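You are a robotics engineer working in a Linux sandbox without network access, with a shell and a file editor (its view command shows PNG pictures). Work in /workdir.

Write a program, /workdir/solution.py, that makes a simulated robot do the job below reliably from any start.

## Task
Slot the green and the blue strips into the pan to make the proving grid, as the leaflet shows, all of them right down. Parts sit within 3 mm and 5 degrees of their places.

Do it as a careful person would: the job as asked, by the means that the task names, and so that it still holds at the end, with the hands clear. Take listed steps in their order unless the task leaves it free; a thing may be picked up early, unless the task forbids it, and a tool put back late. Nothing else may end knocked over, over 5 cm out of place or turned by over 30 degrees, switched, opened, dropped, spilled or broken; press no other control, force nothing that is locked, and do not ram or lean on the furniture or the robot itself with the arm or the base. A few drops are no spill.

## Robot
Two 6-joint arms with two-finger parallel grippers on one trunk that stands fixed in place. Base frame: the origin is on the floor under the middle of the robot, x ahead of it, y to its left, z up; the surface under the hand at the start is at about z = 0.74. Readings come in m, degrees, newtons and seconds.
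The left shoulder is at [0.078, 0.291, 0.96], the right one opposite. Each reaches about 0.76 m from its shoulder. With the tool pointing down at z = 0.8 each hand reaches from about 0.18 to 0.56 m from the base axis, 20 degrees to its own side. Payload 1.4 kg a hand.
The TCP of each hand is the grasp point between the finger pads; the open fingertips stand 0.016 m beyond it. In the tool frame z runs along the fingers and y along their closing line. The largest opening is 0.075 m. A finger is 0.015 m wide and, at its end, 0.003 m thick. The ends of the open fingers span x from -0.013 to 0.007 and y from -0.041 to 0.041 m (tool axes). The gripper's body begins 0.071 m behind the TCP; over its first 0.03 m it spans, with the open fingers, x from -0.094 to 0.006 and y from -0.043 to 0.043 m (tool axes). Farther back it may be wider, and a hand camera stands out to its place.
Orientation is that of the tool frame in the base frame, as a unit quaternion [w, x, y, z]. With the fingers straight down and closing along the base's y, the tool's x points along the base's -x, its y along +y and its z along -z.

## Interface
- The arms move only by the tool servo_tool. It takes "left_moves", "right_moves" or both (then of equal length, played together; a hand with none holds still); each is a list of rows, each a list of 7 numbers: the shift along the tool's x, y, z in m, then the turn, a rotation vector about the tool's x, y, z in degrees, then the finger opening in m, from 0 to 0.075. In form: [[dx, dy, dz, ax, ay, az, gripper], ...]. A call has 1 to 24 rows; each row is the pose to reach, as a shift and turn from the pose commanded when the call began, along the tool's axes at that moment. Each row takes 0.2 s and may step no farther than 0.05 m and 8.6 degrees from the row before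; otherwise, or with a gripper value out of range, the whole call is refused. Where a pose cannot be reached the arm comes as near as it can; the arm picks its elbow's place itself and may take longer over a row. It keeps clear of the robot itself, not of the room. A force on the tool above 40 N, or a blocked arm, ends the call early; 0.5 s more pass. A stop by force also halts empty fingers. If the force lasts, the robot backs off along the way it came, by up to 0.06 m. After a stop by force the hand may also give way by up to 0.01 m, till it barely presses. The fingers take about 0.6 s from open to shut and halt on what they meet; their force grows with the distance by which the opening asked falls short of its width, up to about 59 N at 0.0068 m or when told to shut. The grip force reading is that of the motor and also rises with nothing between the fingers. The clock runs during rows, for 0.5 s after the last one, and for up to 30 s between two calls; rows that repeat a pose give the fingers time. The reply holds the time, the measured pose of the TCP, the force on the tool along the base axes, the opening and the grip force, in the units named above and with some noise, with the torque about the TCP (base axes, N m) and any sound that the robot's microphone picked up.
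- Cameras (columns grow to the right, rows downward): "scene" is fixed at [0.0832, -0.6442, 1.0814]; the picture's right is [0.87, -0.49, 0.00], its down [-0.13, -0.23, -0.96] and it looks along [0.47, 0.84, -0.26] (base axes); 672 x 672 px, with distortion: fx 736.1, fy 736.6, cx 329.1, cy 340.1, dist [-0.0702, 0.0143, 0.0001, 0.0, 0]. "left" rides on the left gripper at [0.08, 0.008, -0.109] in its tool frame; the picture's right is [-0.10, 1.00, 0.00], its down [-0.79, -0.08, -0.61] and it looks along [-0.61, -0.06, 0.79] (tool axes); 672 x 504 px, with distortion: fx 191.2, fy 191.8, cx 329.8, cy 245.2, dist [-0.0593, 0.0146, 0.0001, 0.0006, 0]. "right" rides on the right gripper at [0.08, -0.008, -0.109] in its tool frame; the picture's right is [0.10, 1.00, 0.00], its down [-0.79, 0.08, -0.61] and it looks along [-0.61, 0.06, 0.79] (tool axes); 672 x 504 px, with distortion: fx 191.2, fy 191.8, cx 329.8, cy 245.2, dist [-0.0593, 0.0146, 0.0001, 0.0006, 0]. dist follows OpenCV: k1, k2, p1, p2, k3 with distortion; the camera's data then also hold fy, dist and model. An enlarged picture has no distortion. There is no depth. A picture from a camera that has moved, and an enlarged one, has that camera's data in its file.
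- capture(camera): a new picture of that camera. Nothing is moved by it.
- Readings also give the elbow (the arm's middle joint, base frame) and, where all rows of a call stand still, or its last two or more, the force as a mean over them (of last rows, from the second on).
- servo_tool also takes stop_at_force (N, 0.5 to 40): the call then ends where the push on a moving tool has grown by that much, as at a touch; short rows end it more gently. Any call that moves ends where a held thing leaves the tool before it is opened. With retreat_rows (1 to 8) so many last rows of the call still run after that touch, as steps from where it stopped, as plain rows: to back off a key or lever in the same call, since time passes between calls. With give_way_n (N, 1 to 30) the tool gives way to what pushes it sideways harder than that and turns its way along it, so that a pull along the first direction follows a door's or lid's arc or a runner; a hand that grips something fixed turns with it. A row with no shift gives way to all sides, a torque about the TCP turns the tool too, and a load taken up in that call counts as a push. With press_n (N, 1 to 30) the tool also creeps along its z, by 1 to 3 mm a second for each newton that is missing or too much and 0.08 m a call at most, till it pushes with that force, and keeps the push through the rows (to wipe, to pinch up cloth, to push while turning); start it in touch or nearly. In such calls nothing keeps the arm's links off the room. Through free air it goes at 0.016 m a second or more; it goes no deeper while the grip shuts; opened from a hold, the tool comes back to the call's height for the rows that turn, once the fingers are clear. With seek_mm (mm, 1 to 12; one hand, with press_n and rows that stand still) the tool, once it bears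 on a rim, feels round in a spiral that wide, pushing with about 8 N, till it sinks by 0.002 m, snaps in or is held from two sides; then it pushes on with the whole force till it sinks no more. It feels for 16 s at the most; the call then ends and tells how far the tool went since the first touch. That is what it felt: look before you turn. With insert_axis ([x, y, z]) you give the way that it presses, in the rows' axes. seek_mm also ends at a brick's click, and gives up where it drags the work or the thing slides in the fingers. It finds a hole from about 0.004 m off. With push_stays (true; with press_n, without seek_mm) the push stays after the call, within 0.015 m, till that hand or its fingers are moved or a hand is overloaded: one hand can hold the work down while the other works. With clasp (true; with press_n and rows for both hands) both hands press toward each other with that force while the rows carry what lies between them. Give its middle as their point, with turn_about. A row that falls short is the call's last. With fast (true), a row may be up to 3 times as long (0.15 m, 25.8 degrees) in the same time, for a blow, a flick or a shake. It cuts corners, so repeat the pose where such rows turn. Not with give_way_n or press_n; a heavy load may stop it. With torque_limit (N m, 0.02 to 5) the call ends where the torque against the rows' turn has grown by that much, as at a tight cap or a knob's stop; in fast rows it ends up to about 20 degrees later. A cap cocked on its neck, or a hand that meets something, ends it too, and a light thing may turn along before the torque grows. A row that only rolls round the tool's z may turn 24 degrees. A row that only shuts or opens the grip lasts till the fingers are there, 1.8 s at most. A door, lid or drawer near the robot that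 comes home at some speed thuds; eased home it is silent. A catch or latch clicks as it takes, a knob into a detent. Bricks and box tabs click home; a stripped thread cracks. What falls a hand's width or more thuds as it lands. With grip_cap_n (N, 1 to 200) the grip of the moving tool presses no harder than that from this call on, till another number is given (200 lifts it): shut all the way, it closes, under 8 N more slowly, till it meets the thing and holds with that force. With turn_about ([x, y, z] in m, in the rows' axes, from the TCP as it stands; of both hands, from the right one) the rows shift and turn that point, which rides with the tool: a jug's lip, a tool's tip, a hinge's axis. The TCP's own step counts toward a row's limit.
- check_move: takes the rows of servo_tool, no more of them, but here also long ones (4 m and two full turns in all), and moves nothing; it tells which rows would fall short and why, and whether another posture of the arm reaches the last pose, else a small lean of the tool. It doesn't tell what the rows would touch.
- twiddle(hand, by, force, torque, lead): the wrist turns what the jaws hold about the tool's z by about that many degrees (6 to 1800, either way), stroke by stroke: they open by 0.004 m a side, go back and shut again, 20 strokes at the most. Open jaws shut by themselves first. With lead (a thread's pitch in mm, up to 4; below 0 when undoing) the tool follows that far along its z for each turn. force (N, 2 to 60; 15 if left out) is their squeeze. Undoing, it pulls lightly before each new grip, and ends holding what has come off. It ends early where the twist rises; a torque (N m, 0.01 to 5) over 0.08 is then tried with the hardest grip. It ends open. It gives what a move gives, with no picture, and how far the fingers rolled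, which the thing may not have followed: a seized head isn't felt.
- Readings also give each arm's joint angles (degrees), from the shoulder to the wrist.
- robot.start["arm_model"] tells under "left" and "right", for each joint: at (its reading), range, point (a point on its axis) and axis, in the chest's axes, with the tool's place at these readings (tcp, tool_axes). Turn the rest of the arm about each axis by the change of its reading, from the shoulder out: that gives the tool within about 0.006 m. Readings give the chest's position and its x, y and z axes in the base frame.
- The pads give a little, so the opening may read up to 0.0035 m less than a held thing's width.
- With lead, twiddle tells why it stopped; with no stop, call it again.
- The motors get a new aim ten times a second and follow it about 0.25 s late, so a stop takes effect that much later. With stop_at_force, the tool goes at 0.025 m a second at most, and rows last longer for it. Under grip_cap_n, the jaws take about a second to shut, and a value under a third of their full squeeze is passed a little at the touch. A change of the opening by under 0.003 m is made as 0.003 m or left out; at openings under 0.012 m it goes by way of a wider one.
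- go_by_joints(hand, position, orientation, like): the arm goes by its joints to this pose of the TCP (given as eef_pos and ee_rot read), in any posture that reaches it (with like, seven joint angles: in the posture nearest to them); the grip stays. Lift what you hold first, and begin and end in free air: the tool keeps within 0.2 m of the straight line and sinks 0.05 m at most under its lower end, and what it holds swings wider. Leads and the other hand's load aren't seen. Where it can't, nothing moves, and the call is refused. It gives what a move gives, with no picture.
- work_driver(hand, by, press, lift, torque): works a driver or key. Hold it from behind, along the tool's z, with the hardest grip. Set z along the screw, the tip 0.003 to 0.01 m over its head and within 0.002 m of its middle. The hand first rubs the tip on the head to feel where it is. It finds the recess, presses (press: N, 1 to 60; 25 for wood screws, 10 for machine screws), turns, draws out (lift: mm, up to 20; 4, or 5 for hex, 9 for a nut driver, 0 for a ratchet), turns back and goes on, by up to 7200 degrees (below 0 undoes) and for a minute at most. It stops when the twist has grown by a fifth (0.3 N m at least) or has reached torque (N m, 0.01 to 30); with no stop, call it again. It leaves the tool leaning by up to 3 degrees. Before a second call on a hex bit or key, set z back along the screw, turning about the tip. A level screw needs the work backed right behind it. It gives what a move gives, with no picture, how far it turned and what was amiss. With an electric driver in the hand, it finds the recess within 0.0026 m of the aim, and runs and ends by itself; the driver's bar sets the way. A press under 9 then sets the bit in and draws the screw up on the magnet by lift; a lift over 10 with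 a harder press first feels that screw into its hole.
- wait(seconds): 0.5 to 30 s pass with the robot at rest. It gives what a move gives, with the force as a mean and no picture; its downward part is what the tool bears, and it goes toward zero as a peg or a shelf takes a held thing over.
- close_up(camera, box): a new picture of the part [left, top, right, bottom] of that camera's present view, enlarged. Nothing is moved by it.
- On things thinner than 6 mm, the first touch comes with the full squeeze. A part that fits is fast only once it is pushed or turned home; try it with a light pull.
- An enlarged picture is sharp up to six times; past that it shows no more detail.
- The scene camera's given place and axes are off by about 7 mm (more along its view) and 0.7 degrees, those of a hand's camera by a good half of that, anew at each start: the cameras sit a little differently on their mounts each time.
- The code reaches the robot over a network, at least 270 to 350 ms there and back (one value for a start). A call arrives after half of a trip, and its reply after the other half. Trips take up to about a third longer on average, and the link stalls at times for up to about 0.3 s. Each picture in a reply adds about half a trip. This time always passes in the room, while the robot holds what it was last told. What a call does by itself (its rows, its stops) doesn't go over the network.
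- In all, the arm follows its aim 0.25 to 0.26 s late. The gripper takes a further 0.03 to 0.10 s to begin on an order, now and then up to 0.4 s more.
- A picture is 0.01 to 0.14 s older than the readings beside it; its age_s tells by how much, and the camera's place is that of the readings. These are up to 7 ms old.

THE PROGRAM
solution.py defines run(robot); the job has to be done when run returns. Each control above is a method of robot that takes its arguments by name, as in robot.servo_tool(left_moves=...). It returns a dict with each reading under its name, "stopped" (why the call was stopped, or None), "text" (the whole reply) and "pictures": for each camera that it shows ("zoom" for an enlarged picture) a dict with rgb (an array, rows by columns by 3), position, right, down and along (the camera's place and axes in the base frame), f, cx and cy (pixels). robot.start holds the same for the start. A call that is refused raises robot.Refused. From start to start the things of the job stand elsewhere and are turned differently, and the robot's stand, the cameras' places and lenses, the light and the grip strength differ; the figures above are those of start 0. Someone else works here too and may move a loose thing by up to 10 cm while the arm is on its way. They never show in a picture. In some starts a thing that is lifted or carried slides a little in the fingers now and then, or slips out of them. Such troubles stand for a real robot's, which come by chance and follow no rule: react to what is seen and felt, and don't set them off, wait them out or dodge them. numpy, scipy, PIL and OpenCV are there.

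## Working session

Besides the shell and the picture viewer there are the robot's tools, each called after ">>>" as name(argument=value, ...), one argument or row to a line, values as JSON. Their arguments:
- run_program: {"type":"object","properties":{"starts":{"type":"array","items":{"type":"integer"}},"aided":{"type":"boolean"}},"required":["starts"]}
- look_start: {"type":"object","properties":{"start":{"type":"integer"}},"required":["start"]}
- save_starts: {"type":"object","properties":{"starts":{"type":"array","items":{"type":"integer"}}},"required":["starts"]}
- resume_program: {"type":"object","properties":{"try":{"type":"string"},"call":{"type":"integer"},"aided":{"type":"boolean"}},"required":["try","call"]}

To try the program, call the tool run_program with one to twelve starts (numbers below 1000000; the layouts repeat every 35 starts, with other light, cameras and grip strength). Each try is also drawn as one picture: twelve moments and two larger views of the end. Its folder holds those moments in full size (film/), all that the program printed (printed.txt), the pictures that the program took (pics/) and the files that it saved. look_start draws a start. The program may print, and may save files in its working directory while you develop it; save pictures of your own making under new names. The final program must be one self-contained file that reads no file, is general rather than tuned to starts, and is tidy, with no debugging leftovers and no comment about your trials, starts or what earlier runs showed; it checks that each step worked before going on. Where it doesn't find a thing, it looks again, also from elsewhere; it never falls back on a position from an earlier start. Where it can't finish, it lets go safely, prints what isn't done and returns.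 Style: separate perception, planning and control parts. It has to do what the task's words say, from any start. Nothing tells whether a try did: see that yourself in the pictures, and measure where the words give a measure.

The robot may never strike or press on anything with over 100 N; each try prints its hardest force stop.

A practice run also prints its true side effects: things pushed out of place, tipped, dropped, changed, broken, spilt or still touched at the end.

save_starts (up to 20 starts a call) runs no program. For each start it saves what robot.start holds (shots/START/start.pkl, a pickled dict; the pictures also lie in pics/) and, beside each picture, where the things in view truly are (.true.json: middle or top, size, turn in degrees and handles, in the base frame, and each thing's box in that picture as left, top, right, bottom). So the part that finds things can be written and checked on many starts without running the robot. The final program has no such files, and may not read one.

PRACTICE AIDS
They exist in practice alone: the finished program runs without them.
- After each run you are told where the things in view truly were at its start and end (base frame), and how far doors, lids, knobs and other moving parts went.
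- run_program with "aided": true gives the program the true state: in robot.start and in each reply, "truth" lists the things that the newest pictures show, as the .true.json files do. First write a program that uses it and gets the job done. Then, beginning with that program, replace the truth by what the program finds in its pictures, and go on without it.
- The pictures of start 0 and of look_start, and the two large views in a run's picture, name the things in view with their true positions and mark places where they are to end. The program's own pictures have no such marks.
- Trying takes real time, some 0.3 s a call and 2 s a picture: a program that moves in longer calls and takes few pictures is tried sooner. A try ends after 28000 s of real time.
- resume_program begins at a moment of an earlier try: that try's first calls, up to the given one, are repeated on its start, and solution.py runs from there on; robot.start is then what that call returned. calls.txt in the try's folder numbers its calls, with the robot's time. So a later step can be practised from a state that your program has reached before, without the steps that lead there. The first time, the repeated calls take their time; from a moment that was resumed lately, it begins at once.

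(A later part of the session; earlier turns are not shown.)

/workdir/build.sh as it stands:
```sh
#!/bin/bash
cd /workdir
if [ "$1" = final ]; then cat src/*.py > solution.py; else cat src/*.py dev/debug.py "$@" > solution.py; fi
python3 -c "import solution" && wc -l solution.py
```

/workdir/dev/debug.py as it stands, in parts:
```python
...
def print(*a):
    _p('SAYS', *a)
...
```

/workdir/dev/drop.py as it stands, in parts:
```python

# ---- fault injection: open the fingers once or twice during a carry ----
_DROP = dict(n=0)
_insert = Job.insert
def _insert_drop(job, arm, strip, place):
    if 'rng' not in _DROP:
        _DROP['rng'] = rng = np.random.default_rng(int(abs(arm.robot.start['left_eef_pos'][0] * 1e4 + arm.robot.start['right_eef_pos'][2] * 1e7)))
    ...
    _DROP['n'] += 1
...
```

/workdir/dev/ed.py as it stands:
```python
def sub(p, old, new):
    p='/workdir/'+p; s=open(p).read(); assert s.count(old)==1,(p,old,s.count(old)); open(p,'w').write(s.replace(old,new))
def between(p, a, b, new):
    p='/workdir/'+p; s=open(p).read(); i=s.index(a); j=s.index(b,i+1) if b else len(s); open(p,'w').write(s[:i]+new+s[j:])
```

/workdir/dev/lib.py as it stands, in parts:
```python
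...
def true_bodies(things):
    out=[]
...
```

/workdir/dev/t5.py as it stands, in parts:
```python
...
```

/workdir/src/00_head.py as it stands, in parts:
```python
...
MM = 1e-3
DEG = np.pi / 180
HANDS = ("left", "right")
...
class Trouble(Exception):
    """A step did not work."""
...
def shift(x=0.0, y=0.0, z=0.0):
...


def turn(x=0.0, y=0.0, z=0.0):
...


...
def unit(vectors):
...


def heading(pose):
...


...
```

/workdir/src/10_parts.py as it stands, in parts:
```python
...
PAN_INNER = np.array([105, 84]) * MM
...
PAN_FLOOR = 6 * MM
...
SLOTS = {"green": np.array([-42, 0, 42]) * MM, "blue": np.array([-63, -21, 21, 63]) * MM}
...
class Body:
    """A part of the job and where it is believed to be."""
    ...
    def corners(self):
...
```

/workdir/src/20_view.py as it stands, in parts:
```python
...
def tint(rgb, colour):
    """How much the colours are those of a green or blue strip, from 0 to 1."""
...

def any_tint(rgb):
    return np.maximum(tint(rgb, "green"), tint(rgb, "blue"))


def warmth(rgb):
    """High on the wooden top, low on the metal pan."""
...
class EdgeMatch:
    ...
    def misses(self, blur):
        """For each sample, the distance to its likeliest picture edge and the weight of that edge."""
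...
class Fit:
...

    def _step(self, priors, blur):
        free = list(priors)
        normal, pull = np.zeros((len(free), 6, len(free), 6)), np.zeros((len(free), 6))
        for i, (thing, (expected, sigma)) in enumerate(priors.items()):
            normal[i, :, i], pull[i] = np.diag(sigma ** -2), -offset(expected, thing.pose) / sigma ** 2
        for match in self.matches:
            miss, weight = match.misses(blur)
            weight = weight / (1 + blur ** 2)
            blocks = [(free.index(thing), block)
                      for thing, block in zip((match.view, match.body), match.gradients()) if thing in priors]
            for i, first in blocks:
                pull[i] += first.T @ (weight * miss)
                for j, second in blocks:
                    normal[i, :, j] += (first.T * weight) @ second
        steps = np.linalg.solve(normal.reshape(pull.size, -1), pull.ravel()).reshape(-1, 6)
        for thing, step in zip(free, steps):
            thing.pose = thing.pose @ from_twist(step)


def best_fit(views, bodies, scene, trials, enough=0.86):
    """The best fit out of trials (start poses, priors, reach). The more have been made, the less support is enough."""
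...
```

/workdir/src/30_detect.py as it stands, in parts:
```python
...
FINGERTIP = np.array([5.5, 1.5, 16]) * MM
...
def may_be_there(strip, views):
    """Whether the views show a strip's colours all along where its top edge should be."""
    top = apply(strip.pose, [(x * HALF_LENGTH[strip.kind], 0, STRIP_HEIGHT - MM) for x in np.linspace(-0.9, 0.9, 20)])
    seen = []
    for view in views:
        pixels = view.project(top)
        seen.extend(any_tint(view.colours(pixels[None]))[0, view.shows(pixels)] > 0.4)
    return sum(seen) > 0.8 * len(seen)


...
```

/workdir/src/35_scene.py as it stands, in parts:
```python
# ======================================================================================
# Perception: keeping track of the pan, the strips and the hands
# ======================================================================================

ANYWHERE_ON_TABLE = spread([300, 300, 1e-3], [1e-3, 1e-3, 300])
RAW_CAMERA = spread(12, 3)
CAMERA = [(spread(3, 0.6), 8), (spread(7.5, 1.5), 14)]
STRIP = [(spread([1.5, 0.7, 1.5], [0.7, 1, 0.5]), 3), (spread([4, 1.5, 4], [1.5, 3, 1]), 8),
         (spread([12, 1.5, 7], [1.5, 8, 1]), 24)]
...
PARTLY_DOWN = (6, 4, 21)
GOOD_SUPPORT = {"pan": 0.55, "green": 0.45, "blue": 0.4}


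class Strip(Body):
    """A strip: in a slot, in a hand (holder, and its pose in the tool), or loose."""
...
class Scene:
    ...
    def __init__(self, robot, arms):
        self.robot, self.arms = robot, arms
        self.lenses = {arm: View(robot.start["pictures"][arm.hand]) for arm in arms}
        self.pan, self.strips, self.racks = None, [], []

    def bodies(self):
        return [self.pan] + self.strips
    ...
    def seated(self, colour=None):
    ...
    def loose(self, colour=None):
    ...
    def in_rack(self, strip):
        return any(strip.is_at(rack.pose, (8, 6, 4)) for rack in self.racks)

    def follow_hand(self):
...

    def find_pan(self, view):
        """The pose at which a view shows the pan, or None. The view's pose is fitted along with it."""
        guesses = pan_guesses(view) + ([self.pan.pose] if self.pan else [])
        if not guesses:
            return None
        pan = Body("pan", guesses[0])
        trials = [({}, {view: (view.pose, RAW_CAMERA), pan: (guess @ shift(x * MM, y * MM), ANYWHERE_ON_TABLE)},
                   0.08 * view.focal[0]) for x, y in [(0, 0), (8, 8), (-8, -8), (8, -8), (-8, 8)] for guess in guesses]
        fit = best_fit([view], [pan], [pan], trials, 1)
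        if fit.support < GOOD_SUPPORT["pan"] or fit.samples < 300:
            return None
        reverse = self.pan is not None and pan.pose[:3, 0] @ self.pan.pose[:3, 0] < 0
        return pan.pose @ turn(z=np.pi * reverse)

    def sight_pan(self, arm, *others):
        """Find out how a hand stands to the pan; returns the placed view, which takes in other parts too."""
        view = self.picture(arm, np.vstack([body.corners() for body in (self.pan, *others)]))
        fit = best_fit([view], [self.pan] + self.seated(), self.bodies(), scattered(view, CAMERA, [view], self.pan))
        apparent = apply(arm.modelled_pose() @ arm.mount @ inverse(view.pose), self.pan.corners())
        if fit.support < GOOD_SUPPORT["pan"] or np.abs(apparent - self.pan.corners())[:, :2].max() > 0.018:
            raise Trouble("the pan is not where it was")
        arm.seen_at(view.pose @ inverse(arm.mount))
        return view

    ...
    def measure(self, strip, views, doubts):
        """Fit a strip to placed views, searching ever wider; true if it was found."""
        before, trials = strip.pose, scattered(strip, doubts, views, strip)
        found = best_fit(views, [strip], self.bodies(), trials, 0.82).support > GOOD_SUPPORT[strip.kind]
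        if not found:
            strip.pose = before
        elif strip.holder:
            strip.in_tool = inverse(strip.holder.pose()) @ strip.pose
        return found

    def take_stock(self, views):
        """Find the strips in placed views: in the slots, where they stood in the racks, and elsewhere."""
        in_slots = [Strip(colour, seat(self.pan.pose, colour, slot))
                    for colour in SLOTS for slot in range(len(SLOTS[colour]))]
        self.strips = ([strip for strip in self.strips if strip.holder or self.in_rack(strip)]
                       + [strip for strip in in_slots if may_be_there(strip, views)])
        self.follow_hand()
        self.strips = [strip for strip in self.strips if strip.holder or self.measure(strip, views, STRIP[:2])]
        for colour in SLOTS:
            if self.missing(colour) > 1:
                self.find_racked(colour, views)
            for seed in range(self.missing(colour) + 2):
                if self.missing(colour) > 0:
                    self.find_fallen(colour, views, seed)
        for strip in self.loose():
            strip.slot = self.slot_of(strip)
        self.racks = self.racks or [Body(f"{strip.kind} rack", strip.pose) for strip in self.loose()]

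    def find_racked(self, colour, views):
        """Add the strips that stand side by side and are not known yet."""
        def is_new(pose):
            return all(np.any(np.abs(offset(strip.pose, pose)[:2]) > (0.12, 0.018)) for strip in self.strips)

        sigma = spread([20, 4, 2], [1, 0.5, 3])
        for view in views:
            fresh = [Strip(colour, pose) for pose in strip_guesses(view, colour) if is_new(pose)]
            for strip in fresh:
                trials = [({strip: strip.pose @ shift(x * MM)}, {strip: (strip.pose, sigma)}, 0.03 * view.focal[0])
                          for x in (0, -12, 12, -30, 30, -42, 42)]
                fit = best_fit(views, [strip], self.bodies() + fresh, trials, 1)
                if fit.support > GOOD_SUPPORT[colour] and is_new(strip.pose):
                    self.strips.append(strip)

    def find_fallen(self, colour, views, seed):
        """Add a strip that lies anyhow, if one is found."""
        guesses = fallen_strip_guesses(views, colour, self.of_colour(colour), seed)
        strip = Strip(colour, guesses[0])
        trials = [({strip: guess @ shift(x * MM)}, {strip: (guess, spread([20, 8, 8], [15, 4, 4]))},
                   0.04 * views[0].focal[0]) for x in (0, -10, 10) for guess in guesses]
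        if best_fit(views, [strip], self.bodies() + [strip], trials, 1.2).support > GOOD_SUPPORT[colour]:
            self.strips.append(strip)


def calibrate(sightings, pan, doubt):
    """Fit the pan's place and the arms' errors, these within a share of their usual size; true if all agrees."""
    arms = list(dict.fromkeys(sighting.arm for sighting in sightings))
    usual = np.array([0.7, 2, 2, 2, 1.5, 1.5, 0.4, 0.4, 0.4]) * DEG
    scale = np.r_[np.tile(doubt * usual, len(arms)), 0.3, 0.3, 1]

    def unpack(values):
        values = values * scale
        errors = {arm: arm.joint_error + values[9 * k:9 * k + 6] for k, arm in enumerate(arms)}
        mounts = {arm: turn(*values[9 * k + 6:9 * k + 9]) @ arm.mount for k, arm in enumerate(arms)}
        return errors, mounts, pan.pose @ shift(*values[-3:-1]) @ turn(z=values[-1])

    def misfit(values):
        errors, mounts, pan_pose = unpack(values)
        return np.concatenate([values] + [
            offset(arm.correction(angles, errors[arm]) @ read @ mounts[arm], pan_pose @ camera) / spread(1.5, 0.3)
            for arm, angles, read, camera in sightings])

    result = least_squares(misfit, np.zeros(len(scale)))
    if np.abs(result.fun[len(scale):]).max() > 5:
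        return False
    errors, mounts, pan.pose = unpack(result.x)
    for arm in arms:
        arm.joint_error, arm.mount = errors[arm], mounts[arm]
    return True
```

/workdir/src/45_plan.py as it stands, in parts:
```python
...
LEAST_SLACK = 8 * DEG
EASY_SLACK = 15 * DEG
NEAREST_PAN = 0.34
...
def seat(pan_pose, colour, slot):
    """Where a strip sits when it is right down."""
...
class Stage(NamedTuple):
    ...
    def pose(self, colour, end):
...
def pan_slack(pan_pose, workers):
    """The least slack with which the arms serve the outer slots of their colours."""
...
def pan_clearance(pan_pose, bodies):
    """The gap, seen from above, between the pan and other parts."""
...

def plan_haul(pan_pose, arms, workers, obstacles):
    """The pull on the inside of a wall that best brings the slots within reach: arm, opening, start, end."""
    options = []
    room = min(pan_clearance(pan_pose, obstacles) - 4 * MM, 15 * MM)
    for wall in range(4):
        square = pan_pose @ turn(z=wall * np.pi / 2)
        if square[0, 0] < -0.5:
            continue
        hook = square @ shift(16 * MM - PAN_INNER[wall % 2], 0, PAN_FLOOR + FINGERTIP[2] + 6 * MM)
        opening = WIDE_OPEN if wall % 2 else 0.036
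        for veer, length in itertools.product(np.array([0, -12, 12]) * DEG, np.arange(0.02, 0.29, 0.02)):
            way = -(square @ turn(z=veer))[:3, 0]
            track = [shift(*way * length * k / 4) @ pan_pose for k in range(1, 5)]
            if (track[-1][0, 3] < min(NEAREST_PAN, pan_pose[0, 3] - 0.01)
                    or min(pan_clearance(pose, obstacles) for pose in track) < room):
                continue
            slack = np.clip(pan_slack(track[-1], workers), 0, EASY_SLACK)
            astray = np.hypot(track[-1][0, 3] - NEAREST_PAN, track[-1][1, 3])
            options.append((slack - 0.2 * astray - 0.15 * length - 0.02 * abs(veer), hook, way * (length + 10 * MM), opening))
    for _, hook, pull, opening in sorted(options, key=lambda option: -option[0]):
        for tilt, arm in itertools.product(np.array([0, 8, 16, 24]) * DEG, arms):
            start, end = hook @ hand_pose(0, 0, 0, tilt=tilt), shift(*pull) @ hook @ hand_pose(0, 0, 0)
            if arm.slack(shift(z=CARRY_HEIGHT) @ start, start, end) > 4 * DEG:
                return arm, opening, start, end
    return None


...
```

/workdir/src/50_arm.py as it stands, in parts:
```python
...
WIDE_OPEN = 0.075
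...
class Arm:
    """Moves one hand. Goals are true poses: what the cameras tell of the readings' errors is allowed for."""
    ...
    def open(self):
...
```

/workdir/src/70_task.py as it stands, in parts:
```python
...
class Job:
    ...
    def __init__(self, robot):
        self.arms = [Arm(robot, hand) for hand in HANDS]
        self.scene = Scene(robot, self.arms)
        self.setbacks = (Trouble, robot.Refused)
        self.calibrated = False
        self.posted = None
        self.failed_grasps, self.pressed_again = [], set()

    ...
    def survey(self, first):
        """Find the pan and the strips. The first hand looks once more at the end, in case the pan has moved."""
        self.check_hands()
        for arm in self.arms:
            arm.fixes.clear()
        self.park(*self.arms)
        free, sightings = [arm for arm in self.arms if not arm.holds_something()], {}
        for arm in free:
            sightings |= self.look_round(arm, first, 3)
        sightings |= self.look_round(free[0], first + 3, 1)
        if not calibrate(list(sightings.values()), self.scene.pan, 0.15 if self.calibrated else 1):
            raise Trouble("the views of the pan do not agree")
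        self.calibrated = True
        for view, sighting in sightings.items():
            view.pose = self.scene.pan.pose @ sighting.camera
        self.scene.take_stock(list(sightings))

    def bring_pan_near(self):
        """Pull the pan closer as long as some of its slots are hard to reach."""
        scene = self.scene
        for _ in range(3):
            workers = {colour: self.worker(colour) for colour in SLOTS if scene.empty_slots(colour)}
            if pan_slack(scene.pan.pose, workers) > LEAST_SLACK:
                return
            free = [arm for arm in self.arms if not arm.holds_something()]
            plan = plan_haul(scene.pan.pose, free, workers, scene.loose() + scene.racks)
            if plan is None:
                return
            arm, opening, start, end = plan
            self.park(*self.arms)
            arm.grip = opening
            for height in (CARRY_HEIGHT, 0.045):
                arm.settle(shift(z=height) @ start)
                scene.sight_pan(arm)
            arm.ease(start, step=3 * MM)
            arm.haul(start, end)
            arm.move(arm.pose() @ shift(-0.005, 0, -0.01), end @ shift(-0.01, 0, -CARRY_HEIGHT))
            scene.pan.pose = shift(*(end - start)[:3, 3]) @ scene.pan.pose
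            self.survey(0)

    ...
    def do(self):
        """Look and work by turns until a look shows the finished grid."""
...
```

```bash
cd /workdir/dev && cat > e8.py <<'E'
from ed import *
# tint of mixtures
sub('src/20_view.py','''def any_tint(rgb):
    return np.maximum(tint(rgb, "green"), tint(rgb, "blue"))
''','''def any_tint(rgb):
    """How much the colours are those of either kind of strip, or of a blend of the two."""
    blend = np.clip((np.log((rgb[..., 1:].min(-1) + 8.0) / (rgb[..., 0] + 8.0)) - 0.15) / 0.2, 0, 1)
    return np.max([tint(rgb, "green"), tint(rgb, "blue"), blend], axis=0)
''')
sub('src/30_detect.py','return sum(seen) > 0.8 * len(seen)','return sum(seen) > 0.75 * len(seen)')
between('src/45_plan.py','def plan_haul','    for _, hook, pull, opening in sorted','''def plan_haul(pan_pose, arms, workers, obstacles):
    """The pull on the inside of a wall that best brings the slots within reach: arm, opening, start, end."""
    options = []
    least_room = min(pan_clearance(pan_pose, obstacles) - 4 * MM, 3 * MM)
    for wall in range(4):
        square = pan_pose @ turn(z=wall * np.pi / 2)
        if square[0, 0] < -0.5:
            continue
        hook = square @ shift(16 * MM - PAN_INNER[wall % 2], 0, PAN_FLOOR + FINGERTIP[2] + 6 * MM)
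        opening = WIDE_OPEN if wall % 2 else 0.036
        for veer in np.array([0, -7, 7, -14, 14]) * DEG:
            way, room = -(square @ turn(z=veer))[:3, 0], 20 * MM
            for length in np.arange(0.02, 0.29, 0.02):
                moved = shift(*way * length) @ pan_pose
                room = min(room, pan_clearance(moved, obstacles))
                if room < least_room or moved[0, 3] < min(NEAREST_PAN, pan_pose[0, 3] - 0.01):
                    break
                astray = np.hypot(moved[0, 3] - NEAREST_PAN, moved[1, 3])
                gain = np.clip(pan_slack(moved, workers), 0, EASY_SLACK) - 0.2 * astray - 0.15 * length
                options.append((gain - 0.02 * abs(veer) + 2 * room, hook, way * (length + 10 * MM), opening))
''')
sub('src/35_scene.py','(8, 6, 4)','(10, 10, 6)')
E
python3 e8.py; cd ..; python3 dev/t5.py | cut -c1-140 | sed -n '1p;6,8p;13p;15p;21,23p'
cat > dev/t2.py <<'E'
from lib import *
class R: pass
def world(s):
    r=R(); r.start=pickle.load(open(f'shots/{s}/start.pkl','rb')); th={}
    for c in ['scene','left','right']:
        for x in json.load(open(f'shots/{s}/pics/000_{c}.true.json'))['things']: th[tuple(x['centre'])]=x
    B=true_bodies(th.values()); pan=[b for b in B if b.kind=='pan'][0]
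    return r,pan,[b for b in B if b is not pan]
def one(s):
    r,pan,B=world(s); arms=[Arm(r,h) for h in HANDS]; W={'green':arms[0],'blue':arms[1]}; t=time.time()
    B=B+[Body(b.kind+' rack',b.pose) for b in B]
    out=f'{s} yaw {heading(pan.pose)/DEG%180:.0f} c{pan_clearance(pan.pose,B)/MM:.0f}'
    for k in range(4):
        sl=pan_slack(pan.pose,W); out+=f' ({pan.pose[0,3]*1000:.0f},{pan.pose[1,3]*1000:.0f}) {max(sl/DEG,-9):.0f}'
        if sl>LEAST_SLACK: break
        h=plan_haul(pan.pose,arms,W,B)
        if h is None: out+=' NONE'; break
        d=(h[3]-h[2])[:3,3]; d=d-unit(d)*0.01; c=min(pan_clearance(shift(*d*k)@pan.pose,B) for k in np.linspace(0,1,30))
        pan.pose=shift(*d)@pan.pose; out+=f' {h[0].hand[0]} c{c/MM:.0f}'
    return out+f' {time.time()-t:.0f}s'
if __name__=='__main__':
    from multiprocessing import Pool
    print('\n'.join(Pool(2).map(one,range(35))))
E
OMP_NUM_THREADS=1 python3 dev/t2.py
```

```text
start6 195 g0*:100,100/100 g1*:93,98/98 g2:0,0/0 b0:35,34/0 b1:33,34/0 b2:21,22/0 b3:15,14/0
start6 668 g0*:97,100/80 g1*:95,100/80 g2*:99,100/80 b0*:100,100/96 b1*:100,100/95 b2*:100,100/97 b3*:100,100/93
start6 694 g0:99,100/80 g1*:96,99/79 g2*:96,99/79 b0*:100,100/95 b1*:100,100/95 b2*:100,100/95 b3*:99,100/93
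start6 738 g0:98,99/78 g1*:90,99/78 g2:93,98/77 b0*:100,100/95 b1*:100,100/96 b2*:99,100/95 b3*:96,99/92
start5 337 g0*:95,98/76 g1*:99,99/79 g2*:98,98/78 b0:16,16/0 b1*:100,100/100 b2*:100,100/100 b3*:100,100/100
start5 480 g0*:96,100/75 g1*:99,100/75 g2*:100,100/78 b0*:100,100/100 b1*:100,100/100 b2*:100,100/100 b3*:100,100/100
start4 160 g0:0,0/0 g1:19,16/16 g2*:100,100/100 b0:22,21/0 b1:21,20/0 b2:20,20/0 b3:15,16/0
start4 275 g0*:98,100/100 g1*:99,99/99 g2*:100,99/99 b0:36,32/3 b1:29,25/0 b2:21,19/0 b3:16,18/0
start4 466 g0*:99,100/77 g1*:100,100/78 g2*:99,100/81 b0*:100,100/100 b1*:100,100/100 b2*:100,100/100 b3*:100,100/100
0 yaw 171 c30 (436,55) 14 0s
1 yaw 78 c6 (513,43) -9 l c3 (354,57) 14 2s
2 yaw 167 c29 (374,50) 18 0s
3 yaw 80 c17 (577,57) -9 l c4 (377,43) 16 2s
4 yaw 1 c30 (495,65) -9 l c30 (395,63) 17 2s
5 yaw 169 c22 (437,65) 13 0s
6 yaw 99 c10 (496,51) 4 l c10 (358,29) 17 1s
7 yaw 165 c3 (489,66) -9 l c3 (429,67) 17 1s
8 yaw 91 c5 (458,71) -4 l c5 (381,50) 17 1s
9 yaw 81 c16 (451,41) 3 l c16 (352,57) 16 1s
10 yaw 85 c14 (468,55) -9 l c14 (368,52) 17 1s
11 yaw 92 c8 (480,64) -9 l c8 (400,61) 15 1s
12 yaw 15 c16 (431,116) -9 l c16 (344,68) 16 2s
13 yaw 105 c6 (463,46) 16 0s
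14 yaw 95 c13 (475,43) 9 0s
15 yaw 85 c17 (543,48) -9 l c17 (364,64) 15 2s
16 yaw 172 c19 (470,123) -9 l c19 (370,125) 15 2s
17 yaw 178 c43 (394,52) 16 0s
18 yaw 2 c35 (553,92) -9 l c35 (373,86) 17 5s
19 yaw 87 c15 (512,42) -9 l c15 (392,48) 17 2s
20 yaw 75 c6 (466,47) -9 l c3 (346,49) 15 1s
21 yaw 90 c6 (534,69) -9 l c6 (418,40) 16 3s
22 yaw 6 c-1 (550,12) -9 l c-1 (350,15) 19 4s
23 yaw 175 c36 (439,51) 11 0s
24 yaw 93 c6 (503,35) 1 l c6 (424,50) 15 1s
25 yaw 92 c5 (519,33) -9 l c5 (402,58) 16 2s
26 yaw 94 c9 (450,68) 6 l c9 (355,37) 18 1s
27 yaw 79 c8 (472,50) -9 l c5 (372,45) 15 1s
28 yaw 173 c34 (415,55) 18 0s
29 yaw 105 c7 (394,58) 16 0s
30 yaw 173 c36 (408,55) 15 0s
31 yaw 2 c19 (384,76) 16 0s
32 yaw 81 c16 (511,50) -9 l c9 (351,56) 16 2s
33 yaw 176 c34 (479,44) -9 l c34 (399,50) 16 2s
34 yaw 179 c35 (454,111) -9 l c35 (374,103) 16 2s
```

```bash
cd /workdir/dev && cat > e9.py <<'E'
from ed import *
sub('src/45_plan.py','''                if room < least_room or moved[0, 3] < min(NEAREST_PAN, pan_pose[0, 3] - 0.01):
                    break
                astray = np.hypot(moved[0, 3] - NEAREST_PAN, moved[1, 3])
                gain = np.clip(pan_slack(moved, workers), 0, EASY_SLACK) - 0.2 * astray - 0.15 * length
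                options.append((gain - 0.02 * abs(veer) + 2 * room, hook, way * (length + 10 * MM), opening))
''','''                if moved[0, 3] < min(NEAREST_PAN, pan_pose[0, 3] - 0.01):
                    break
                astray = np.hypot(moved[0, 3] - NEAREST_PAN, moved[1, 3])
                cost = 0.2 * astray + 0.15 * length + 0.02 * abs(veer) + 15 * max(least_room - room, 0) - 2 * room
                gain = np.clip(pan_slack(moved, workers), 0, EASY_SLACK)
                options.append((gain - cost, hook, way * (length + 10 * MM), opening))
''')
E
python3 e9.py; cd ..
cat > dev/t6.py <<'E'
from t2 import *
def one(s):
    r,pan,B=world(s%35); arms=[Arm(r,h) for h in HANDS]; W={'green':arms[0],'blue':arms[1]}; t=time.time()
    B=B+[Body(b.kind+' rack',b.pose) for b in B]; rng=np.random.default_rng(s); P=pan.pose
    for _ in range(200):
        a=rng.uniform(0,2*np.pi); d=rng.uniform(0.02,0.1); pan.pose=shift(d*np.cos(a),d*np.sin(a))@P@turn(z=rng.uniform(-15,15)*DEG)
        if pan_clearance(pan.pose,B)>0 and pan.corners()[:,0].max()<0.70: break
    out=f'{s} yaw {heading(pan.pose)/DEG%180:.0f} c{pan_clearance(pan.pose,B)/MM:.0f}'; bad=False
    for k in range(4):
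        sl=pan_slack(pan.pose,W); out+=f' ({pan.pose[0,3]*1000:.0f},{pan.pose[1,3]*1000:.0f}) {max(sl/DEG,-9):.0f}'
        if sl>LEAST_SLACK: break
        h=plan_haul(pan.pose,arms,W,B)
        if h is None: out+=' NONE'; bad=True; break
        d=(h[3]-h[2])[:3,3]; d=d-unit(d)*0.01; c=min(pan_clearance(shift(*d*k)@pan.pose,B) for k in np.linspace(0,1,30))
        pan.pose=shift(*d)@pan.pose; out+=f' {h[0].hand[0]} c{c/MM:.0f}'; bad|=c<-2*MM or k>0
    return out if bad else None
if __name__=='__main__':
    from multiprocessing import Pool
    print('\n'.join(filter(None,Pool(2).map(one,range(140)))))
E
OMP_NUM_THREADS=1 python3 dev/t6.py
```

```text
Still running in the background as job /tmp/bash_jobs.1000/104112aa3516 (pid 5047).
```

```bash
cd /workdir/dev && cat > e10.py <<'E'
from ed import *
sub('src/35_scene.py','GOOD_SUPPORT = {"pan": 0.55, "green": 0.45, "blue": 0.4}\n','')
sub('src/20_view.py','''# ======================================================================================

class View:''','''# ======================================================================================

GOOD_SUPPORT = {"pan": 0.55, "green": 0.45, "blue": 0.4}


class View:''')
sub('src/20_view.py','''    def _step(self, priors, blur):''','''    def confirms(self, body):
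        """Whether enough of a body's edges were found."""
        hits = [hit for match in self.matches if match.body is body for hit in match.hits()]
        return sum(hits) > GOOD_SUPPORT[body.kind] * (len(hits) + 10)

    def _step(self, priors, blur):''')
sub('src/35_scene.py','''if fit.support < GOOD_SUPPORT["pan"] or fit.samples < 300:''','''if not fit.confirms(pan) or fit.samples < 300:''')
sub('src/35_scene.py','''if fit.support < GOOD_SUPPORT["pan"] or np.abs''','''if not fit.confirms(self.pan) or np.abs''')
sub('src/35_scene.py','''trials, 0.82).support > GOOD_SUPPORT[strip.kind]''','''trials, 0.82).confirms(strip)''')
sub('src/35_scene.py','''                fit = best_fit(views, [strip], self.bodies() + fresh, trials, 1)
                if fit.support > GOOD_SUPPORT[colour] and is_new(strip.pose):''','''                if best_fit(views, [strip], self.bodies() + fresh, trials, 1).confirms(strip) and is_new(strip.pose):''')
sub('src/35_scene.py','''trials, 1.2).support > GOOD_SUPPORT[colour]:''','''trials, 1.2).confirms(strip):''')
sub('src/35_scene.py','''    def find_pan(self, view):
        """The pose at which a view shows the pan, or None. The view's pose is fitted along with it."""''','''    def find_pan(self, view):
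        """The pose at which a view shows the pan, or None. The view's pose is fitted along with it."""
        sigma = CAMERA[0][0] if self.calibrated else RAW_CAMERA''')
sub('src/35_scene.py','''{view: (view.pose, RAW_CAMERA), pan:''','''{view: (view.pose, sigma), pan:''')
sub('src/35_scene.py','''        self.pan, self.strips, self.racks = None, [], []
''','''        self.pan, self.strips, self.racks = None, [], []
        self.calibrated = False
''')
between('src/35_scene.py','    def take_stock(self, views):','        for colour in SLOTS:\n            if self.missing','''    def reconcile(self, sightings):
        """Place the pan and the views (the sightings' keys) so that they agree; returns the views that do."""
        views = list(sightings)
        while True:
            odd = calibrate([sightings[view] for view in views], self.pan, 0.15 if self.calibrated else 1)
            if odd is None:
                break
            if odd == len(views) - 1 or len(views) < 6 or not self.calibrated:
                raise Trouble("the views of the pan do not agree")
            del views[odd]
        self.calibrated = True
        for view in views:
            view.pose = self.pan.pose @ sightings[view].camera
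        return views

    def take_stock(self, views):
        """Find the strips in placed views: in the slots, where they stood in the racks, and elsewhere."""
        seen_home = {(strip.kind, strip.slot) for strip in self.seated()}
        self.strips = [strip for strip in self.strips if strip.holder or self.in_rack(strip)]
        for colour in SLOTS:
            for slot in range(len(SLOTS[colour])):
                strip = Strip(colour, seat(self.pan.pose, colour, slot))
                strip.slot = slot if (colour, slot) in seen_home else None
                if may_be_there(strip, views):
                    self.strips.append(strip)
        self.follow_hand()
        for strip in self.loose():
            if not self.measure(strip, views, STRIP[:2]):
                self.strips.remove(strip)
''')
sub('src/35_scene.py','''    """Fit the pan's place and the arms' errors, these within a share of their usual size; true if all agrees."""''','''    """Fit the pan's place and the arms' errors, these within a share (doubt) of their usual size.

    If the sightings do not agree, nothing is changed and the index of the worst one is returned.
    """''')
sub('src/35_scene.py','''    if np.abs(result.fun[len(scale):]).max() > 5:
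        return False
''','''    misses = np.abs(result.fun[len(scale):]).reshape(-1, 6).max(1)
    if misses.max() > 5:
        return misses.argmax()
''')
sub('src/35_scene.py','''errors[arm], mounts[arm]
    return True
''','''errors[arm], mounts[arm]
    return None
''')
between('src/70_task.py','        if not calibrate(list','    def bring_pan_near','''        self.scene.take_stock(self.scene.reconcile(sightings))

''')
sub('src/70_task.py','        self.calibrated = False\n','')
E
python3 e10.py; cd ..; grep -n GOOD_SUPPORT src/*.py; cat /tmp/bash_jobs.1000/104112aa3516/stdout
```

```text
src/20_view.py:5:GOOD_SUPPORT = {"pan": 0.55, "green": 0.45, "blue": 0.4}
src/20_view.py:191:        return sum(hits) > GOOD_SUPPORT[body.kind] * (len(hits) + 10)
```

```bash
cat /tmp/bash_jobs.1000/104112aa3516/stdout /tmp/bash_jobs.1000/104112aa3516/stderr | cut -c1-150
```

```text
9 yaw 68 c3 (397,64) -9 r c-8 (373,31) 12
36 yaw 66 c3 (483,58) -9 l c3 (473,41) -9 l c-1 (355,63) 1 r c10 (343,25) 15
71 yaw 73 c3 (574,29) -9 l c-12 (354,41) 15
73 yaw 73 c7 (533,59) -9 l c-6 (353,68) 7 r c30 (341,30) 16
80 yaw 71 c1 (466,34) -9 l c-7 (347,44) 14
106 yaw 72 c2 (545,38) -9 l c-6 (345,52) 12
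111 yaw 102 c7 (537,34) -9 l c-6 (397,39) 18
125 yaw 73 c9 (485,58) -9 l c-5 (345,65) 10
126 yaw 78 c8 (564,65) -9 l c-3 (344,57) 15
```

```bash
cd /workdir && ./build.sh dev/drop.py
```

```text
1724 solution.py
```

>>> run_program(
  starts=[3,5,6,7,12,15],
  aided=true,
)

```text
start 3: the program ran to its end; ended at 1453 s after 559 calls; force stops 0; side effects: none; picture: runs/021_start3/film.png
truly, at the start (base frame, m): slotted pan middle [0.577, 0.057, 0.754], turned -100.0 degrees; long green strip middle [0.54, 0.21, 0.764], turned 0.0 degrees; long green strip middle [0.54, 0.246, 0.764], turned 0.0 degrees; long green strip middle [0.54, 0.282, 0.764], turned 0.0 degrees; short blue strip middle [0.54, -0.11, 0.764], turned 0.0 degrees; short blue strip middle [0.54, -0.146, 0.764], turned 0.0 degrees; short blue strip middle [0.54, -0.182, 0.764], turned 0.0 degrees; short blue strip middle [0.54, -0.218, 0.764], turned 0.0 degrees; brass screw cap middle [0.505, 0.495, 0.747], turned -90.0 degrees; small crock middle [0.585, -0.42, 0.812], turned 180.0 degrees; red knob middle [0.56, 0.425, 0.755], turned -90.0 degrees; press stand middle [0.565, 0.62, 0.781], turned -90.0 degrees; plunger middle [0.615, 0.495, 0.794], turned -90.0 degrees; brass noodle die middle [0.505, 0.745, 0.745], turned -90.0 degrees
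truly, at the end (base frame, m): slotted pan middle [0.372, 0.013, 0.754], turned -101.0 degrees; long green strip middle [0.413, 0.004, 0.767], turned -101.0 degrees; long green strip middle [0.372, 0.013, 0.767], turned -101.0 degrees; long green strip middle [0.33, 0.021, 0.767], turned -101.0 degrees; short blue strip middle [0.359, -0.049, 0.767], turned -11.0 degrees; short blue strip middle [0.367, -0.008, 0.767], turned -11.0 degrees; short blue strip middle [0.376, 0.033, 0.767], turned -11.0 degrees; short blue strip middle [0.385, 0.075, 0.767], turned -11.0 degrees; small crock middle [0.585, -0.42, 0.812], turned 180.0 degrees; red knob middle [0.56, 0.425, 0.755], turned -90.0 degrees; brass screw cap middle [0.505, 0.495, 0.747], turned -90.0 degrees; plunger middle [0.615, 0.495, 0.794], turned -90.0 degrees; press stand middle [0.565, 0.62, 0.781], turned -90.0 degrees
[187] injected drop; [265] there is no place from which to watch; [428] injected drop

start 5: the program ran to its end; ended at 987 s after 392 calls; force stops 0; side effects: none; picture: runs/021_start5/film.png
truly, at the start (base frame, m): slotted pan middle [0.437, 0.065, 0.754], turned 169.0 degrees; long green strip middle [0.49, 0.21, 0.764], turned 0.0 degrees; long green strip middle [0.49, 0.246, 0.764], turned 0.0 degrees; long green strip middle [0.49, 0.282, 0.764], turned 0.0 degrees; short blue strip middle [0.49, -0.11, 0.764], turned 0.0 degrees; short blue strip middle [0.49, -0.146, 0.764], turned 0.0 degrees; short blue strip middle [0.49, -0.182, 0.764], turned 0.0 degrees; short blue strip middle [0.49, -0.218, 0.764], turned 0.0 degrees; small crock middle [0.535, -0.42, 0.812], turned 180.0 degrees; brass screw cap middle [0.455, 0.495, 0.747],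 turned -90.0 degrees; red knob middle [0.51, 0.425, 0.755], turned -90.0 degrees; press stand middle [0.515, 0.62, 0.781], turned -90.0 degrees; plunger middle [0.565, 0.495, 0.794], turned -90.0 degrees; brass noodle die middle [0.455, 0.745, 0.745], turned -90.0 degrees
truly, at the end (base frame, m): slotted pan middle [0.437, 0.065, 0.754], turned 169.0 degrees; long green strip middle [0.429, 0.023, 0.767], turned -11.0 degrees; long green strip middle [0.445, 0.106, 0.767], turned -11.0 degrees; long green strip middle [0.437, 0.065, 0.767], turned -11.0 degrees; short blue strip middle [0.499, 0.053, 0.767], turned 79.0 degrees; short blue strip middle [0.457, 0.061, 0.767], turned 79.0 degrees; short blue strip middle [0.416, 0.069, 0.767], turned 79.0 degrees; short blue strip middle [0.375, 0.076, 0.767], turned 79.0 degrees; small crock middle [0.535, -0.42, 0.812], turned 180.0 degrees; red knob middle [0.51, 0.425, 0.755], turned -90.0 degrees; brass screw cap middle [0.455, 0.495, 0.747], turned -90.0 degrees; plunger middle [0.565, 0.495, 0.794], turned -90.0 degrees; press stand middle [0.515, 0.62, 0.781], turned -90.0 degrees
[47] injected drop; [298] injected drop

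start 6: the program ran to its end; ended at 1440 s after 552 calls; force stops 0; side effects: none; picture: runs/021_start6/film.png
truly, at the start (base frame, m): slotted pan middle [0.496, 0.051, 0.754], turned -81.0 degrees; long green strip middle [0.49, 0.21, 0.764], turned 0.0 degrees; long green strip middle [0.49, 0.246, 0.764], turned 0.0 degrees; long green strip middle [0.49, 0.282, 0.764], turned 0.0 degrees; short blue strip middle [0.49, -0.11, 0.764], turned 0.0 degrees; short blue strip middle [0.49, -0.146, 0.764], turned 0.0 degrees; short blue strip middle [0.49, -0.182, 0.764], turned 0.0 degrees; short blue strip middle [0.49, -0.218, 0.764], turned 0.0 degrees; small crock middle [0.535, -0.42, 0.812], turned 180.0 degrees; red knob middle [0.51, 0.425, 0.755], turned -90.0 degrees; brass screw cap middle [0.455, 0.495, 0.747], turned -90.0 degrees; plunger middle [0.565, 0.495, 0.794], turned -90.0 degrees
truly, at the end (base frame, m): slotted pan middle [0.398, 0.039, 0.754], turned -81.0 degrees; long green strip middle [0.439, 0.046, 0.767], turned -80.0 degrees; long green strip middle [0.398, 0.039, 0.767], turned -81.0 degrees; long green strip middle [0.357, 0.032, 0.767], turned -81.0 degrees; short blue strip middle [0.408, -0.023, 0.767], turned 9.0 degrees; short blue strip middle [0.387, 0.102, 0.767], turned -171.0 degrees; short blue strip middle [0.402, 0.019, 0.767], turned 10.0 degrees; short blue strip middle [0.395, 0.06, 0.767], turned 10.0 degrees; small crock middle [0.535, -0.42, 0.812], turned 180.0 degrees; red knob middle [0.51, 0.425, 0.755], turned -90.0 degrees; brass screw cap middle [0.455, 0.495, 0.747], turned -90.0 degrees; plunger middle [0.565, 0.495, 0.794], turned -90.0 degrees; press stand middle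 [0.515, 0.62, 0.781], turned -90.0 degrees
[153] the green strip is not right down; [194] injected drop; [297] the right hand was stopped:  1 (right hand): the held thing left; [374] injected drop

start 7: the program ran to its end; ended at 1206 s after 461 calls; force stops 0; side effects: none; picture: runs/021_start7/film.png
truly, at the start (base frame, m): slotted pan middle [0.489, 0.066, 0.754], turned -15.0 degrees; long green strip middle [0.49, 0.21, 0.764], turned 0.0 degrees; long green strip middle [0.49, 0.246, 0.764], turned 0.0 degrees; long green strip middle [0.49, 0.282, 0.764], turned 0.0 degrees; short blue strip middle [0.49, -0.11, 0.764], turned 0.0 degrees; short blue strip middle [0.49, -0.146, 0.764], turned 0.0 degrees; short blue strip middle [0.49, -0.182, 0.764], turned 0.0 degrees; short blue strip middle [0.49, -0.218, 0.764], turned 0.0 degrees; brass screw cap middle [0.455, 0.495, 0.747], turned -90.0 degrees; small crock middle [0.535, -0.42, 0.812], turned 180.0 degrees; red knob middle [0.51, 0.425, 0.755], turned -90.0 degrees; press stand middle [0.515, 0.62, 0.781], turned -90.0 degrees; plunger middle [0.565, 0.495, 0.794], turned -90.0 degrees; brass noodle die middle [0.455, 0.745, 0.745], turned -90.0 degrees
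truly, at the end (base frame, m): slotted pan middle [0.393, 0.059, 0.754], turned -15.0 degrees; long green strip middle [0.403, 0.099, 0.767], turned -15.0 degrees; long green strip middle [0.382, 0.018, 0.767], turned -15.0 degrees; long green strip middle [0.393, 0.059, 0.767], turned -15.0 degrees; short blue strip middle [0.453, 0.043, 0.767], turned 75.0 degrees; short blue strip middle [0.413, 0.054, 0.767], turned 75.0 degrees; short blue strip middle [0.372, 0.064, 0.767], turned 75.0 degrees; short blue strip middle [0.332, 0.075, 0.767], turned 75.0 degrees; small crock middle [0.535, -0.42, 0.812], turned 180.0 degrees; red knob middle [0.51, 0.425, 0.755], turned -90.0 degrees; brass screw cap middle [0.455, 0.495, 0.747], turned -90.0 degrees; plunger middle [0.565, 0.495, 0.794], turned -90.0 degrees; press stand middle [0.515, 0.62, 0.781], turned -90.0 degrees
[40] the pan is not where it was; [112] injected drop; [347] injected drop

start 12: the program ran to its end; ended at 1104 s after 438 calls; force stops 0; side effects: none; picture: runs/021_start12/film.png
truly, at the start (base frame, m): slotted pan middle [0.431, 0.116, 0.754], turned 15.0 degrees; long green strip middle [0.54, 0.26, 0.764], turned 0.0 degrees; long green strip middle [0.54, 0.296, 0.764], turned 0.0 degrees; long green strip middle [0.54, 0.332, 0.764], turned 0.0 degrees; short blue strip middle [0.54, -0.06, 0.764], turned 0.0 degrees; short blue strip middle [0.54, -0.096, 0.764], turned 0.0 degrees; short blue strip middle [0.54, -0.132, 0.764], turned 0.0 degrees; short blue strip middle [0.54, -0.168, 0.764], turned 0.0 degrees; brass screw cap middle [0.505, 0.545, 0.747], turned -90.0 degrees; red knob middle [0.56, 0.475, 0.755], turned -90.0 degrees;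 press stand middle [0.565, 0.67, 0.781], turned -90.0 degrees; plunger middle [0.615, 0.545, 0.794], turned -90.0 degrees
truly, at the end (base frame, m): slotted pan middle [0.359, 0.089, 0.754], turned 15.0 degrees; long green strip middle [0.349, 0.13, 0.767], turned 15.0 degrees; long green strip middle [0.359, 0.089, 0.767], turned 15.0 degrees; long green strip middle [0.37, 0.049, 0.767], turned 15.0 degrees; short blue strip middle [0.42, 0.105, 0.767], turned 105.0 degrees; short blue strip middle [0.379, 0.095, 0.767], turned 105.0 degrees; short blue strip middle [0.339, 0.084, 0.767], turned 105.0 degrees; short blue strip middle [0.298, 0.073, 0.767], turned 105.0 degrees; small crock middle [0.585, -0.37, 0.812], turned 180.0 degrees; red knob middle [0.56, 0.475, 0.755], turned -90.0 degrees; brass screw cap middle [0.505, 0.545, 0.747], turned -90.0 degrees; plunger middle [0.615, 0.545, 0.794], turned -90.0 degrees
[132] injected drop; [239] injected drop

start 15: the program ran to its end; ended at 1333 s after 508 calls; force stops 0; side effects: none; picture: runs/021_start15/film.png
truly, at the start (base frame, m): slotted pan middle [0.543, 0.048, 0.754], turned -95.0 degrees; long green strip middle [0.54, 0.21, 0.764], turned 0.0 degrees; long green strip middle [0.54, 0.246, 0.764], turned 0.0 degrees; long green strip middle [0.54, 0.282, 0.764], turned 0.0 degrees; short blue strip middle [0.54, -0.11, 0.764], turned 0.0 degrees; short blue strip middle [0.54, -0.146, 0.764], turned 0.0 degrees; short blue strip middle [0.54, -0.182, 0.764], turned 0.0 degrees; short blue strip middle [0.54, -0.218, 0.764], turned 0.0 degrees; small crock middle [0.585, -0.42, 0.812], turned 180.0 degrees
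truly, at the end (base frame, m): slotted pan middle [0.367, 0.062, 0.754], turned -94.0 degrees; long green strip middle [0.409, 0.059, 0.767], turned -94.0 degrees; long green strip middle [0.367, 0.062, 0.767], turned -94.0 degrees; long green strip middle [0.325, 0.065, 0.767], turned -94.0 degrees; short blue strip middle [0.362, -0.001, 0.767], turned -4.0 degrees; short blue strip middle [0.371, 0.125, 0.767], turned 176.0 degrees; short blue strip middle [0.365, 0.041, 0.767], turned -4.0 degrees; short blue strip middle [0.369, 0.083, 0.767], turned -4.0 degrees; small crock middle [0.585, -0.42, 0.812], turned 180.0 degrees; red knob middle [0.56, 0.425, 0.755], turned -90.0 degrees; brass screw cap middle [0.505, 0.495, 0.747], turned -90.0 degrees; plunger middle [0.615, 0.495, 0.794], turned -90.0 degrees; press stand middle [0.565, 0.62, 0.781], turned -90.0 degrees
[114] injected drop; [285] injected drop; [321] the right hand was stopped:  9 (right hand): the held thing left
```

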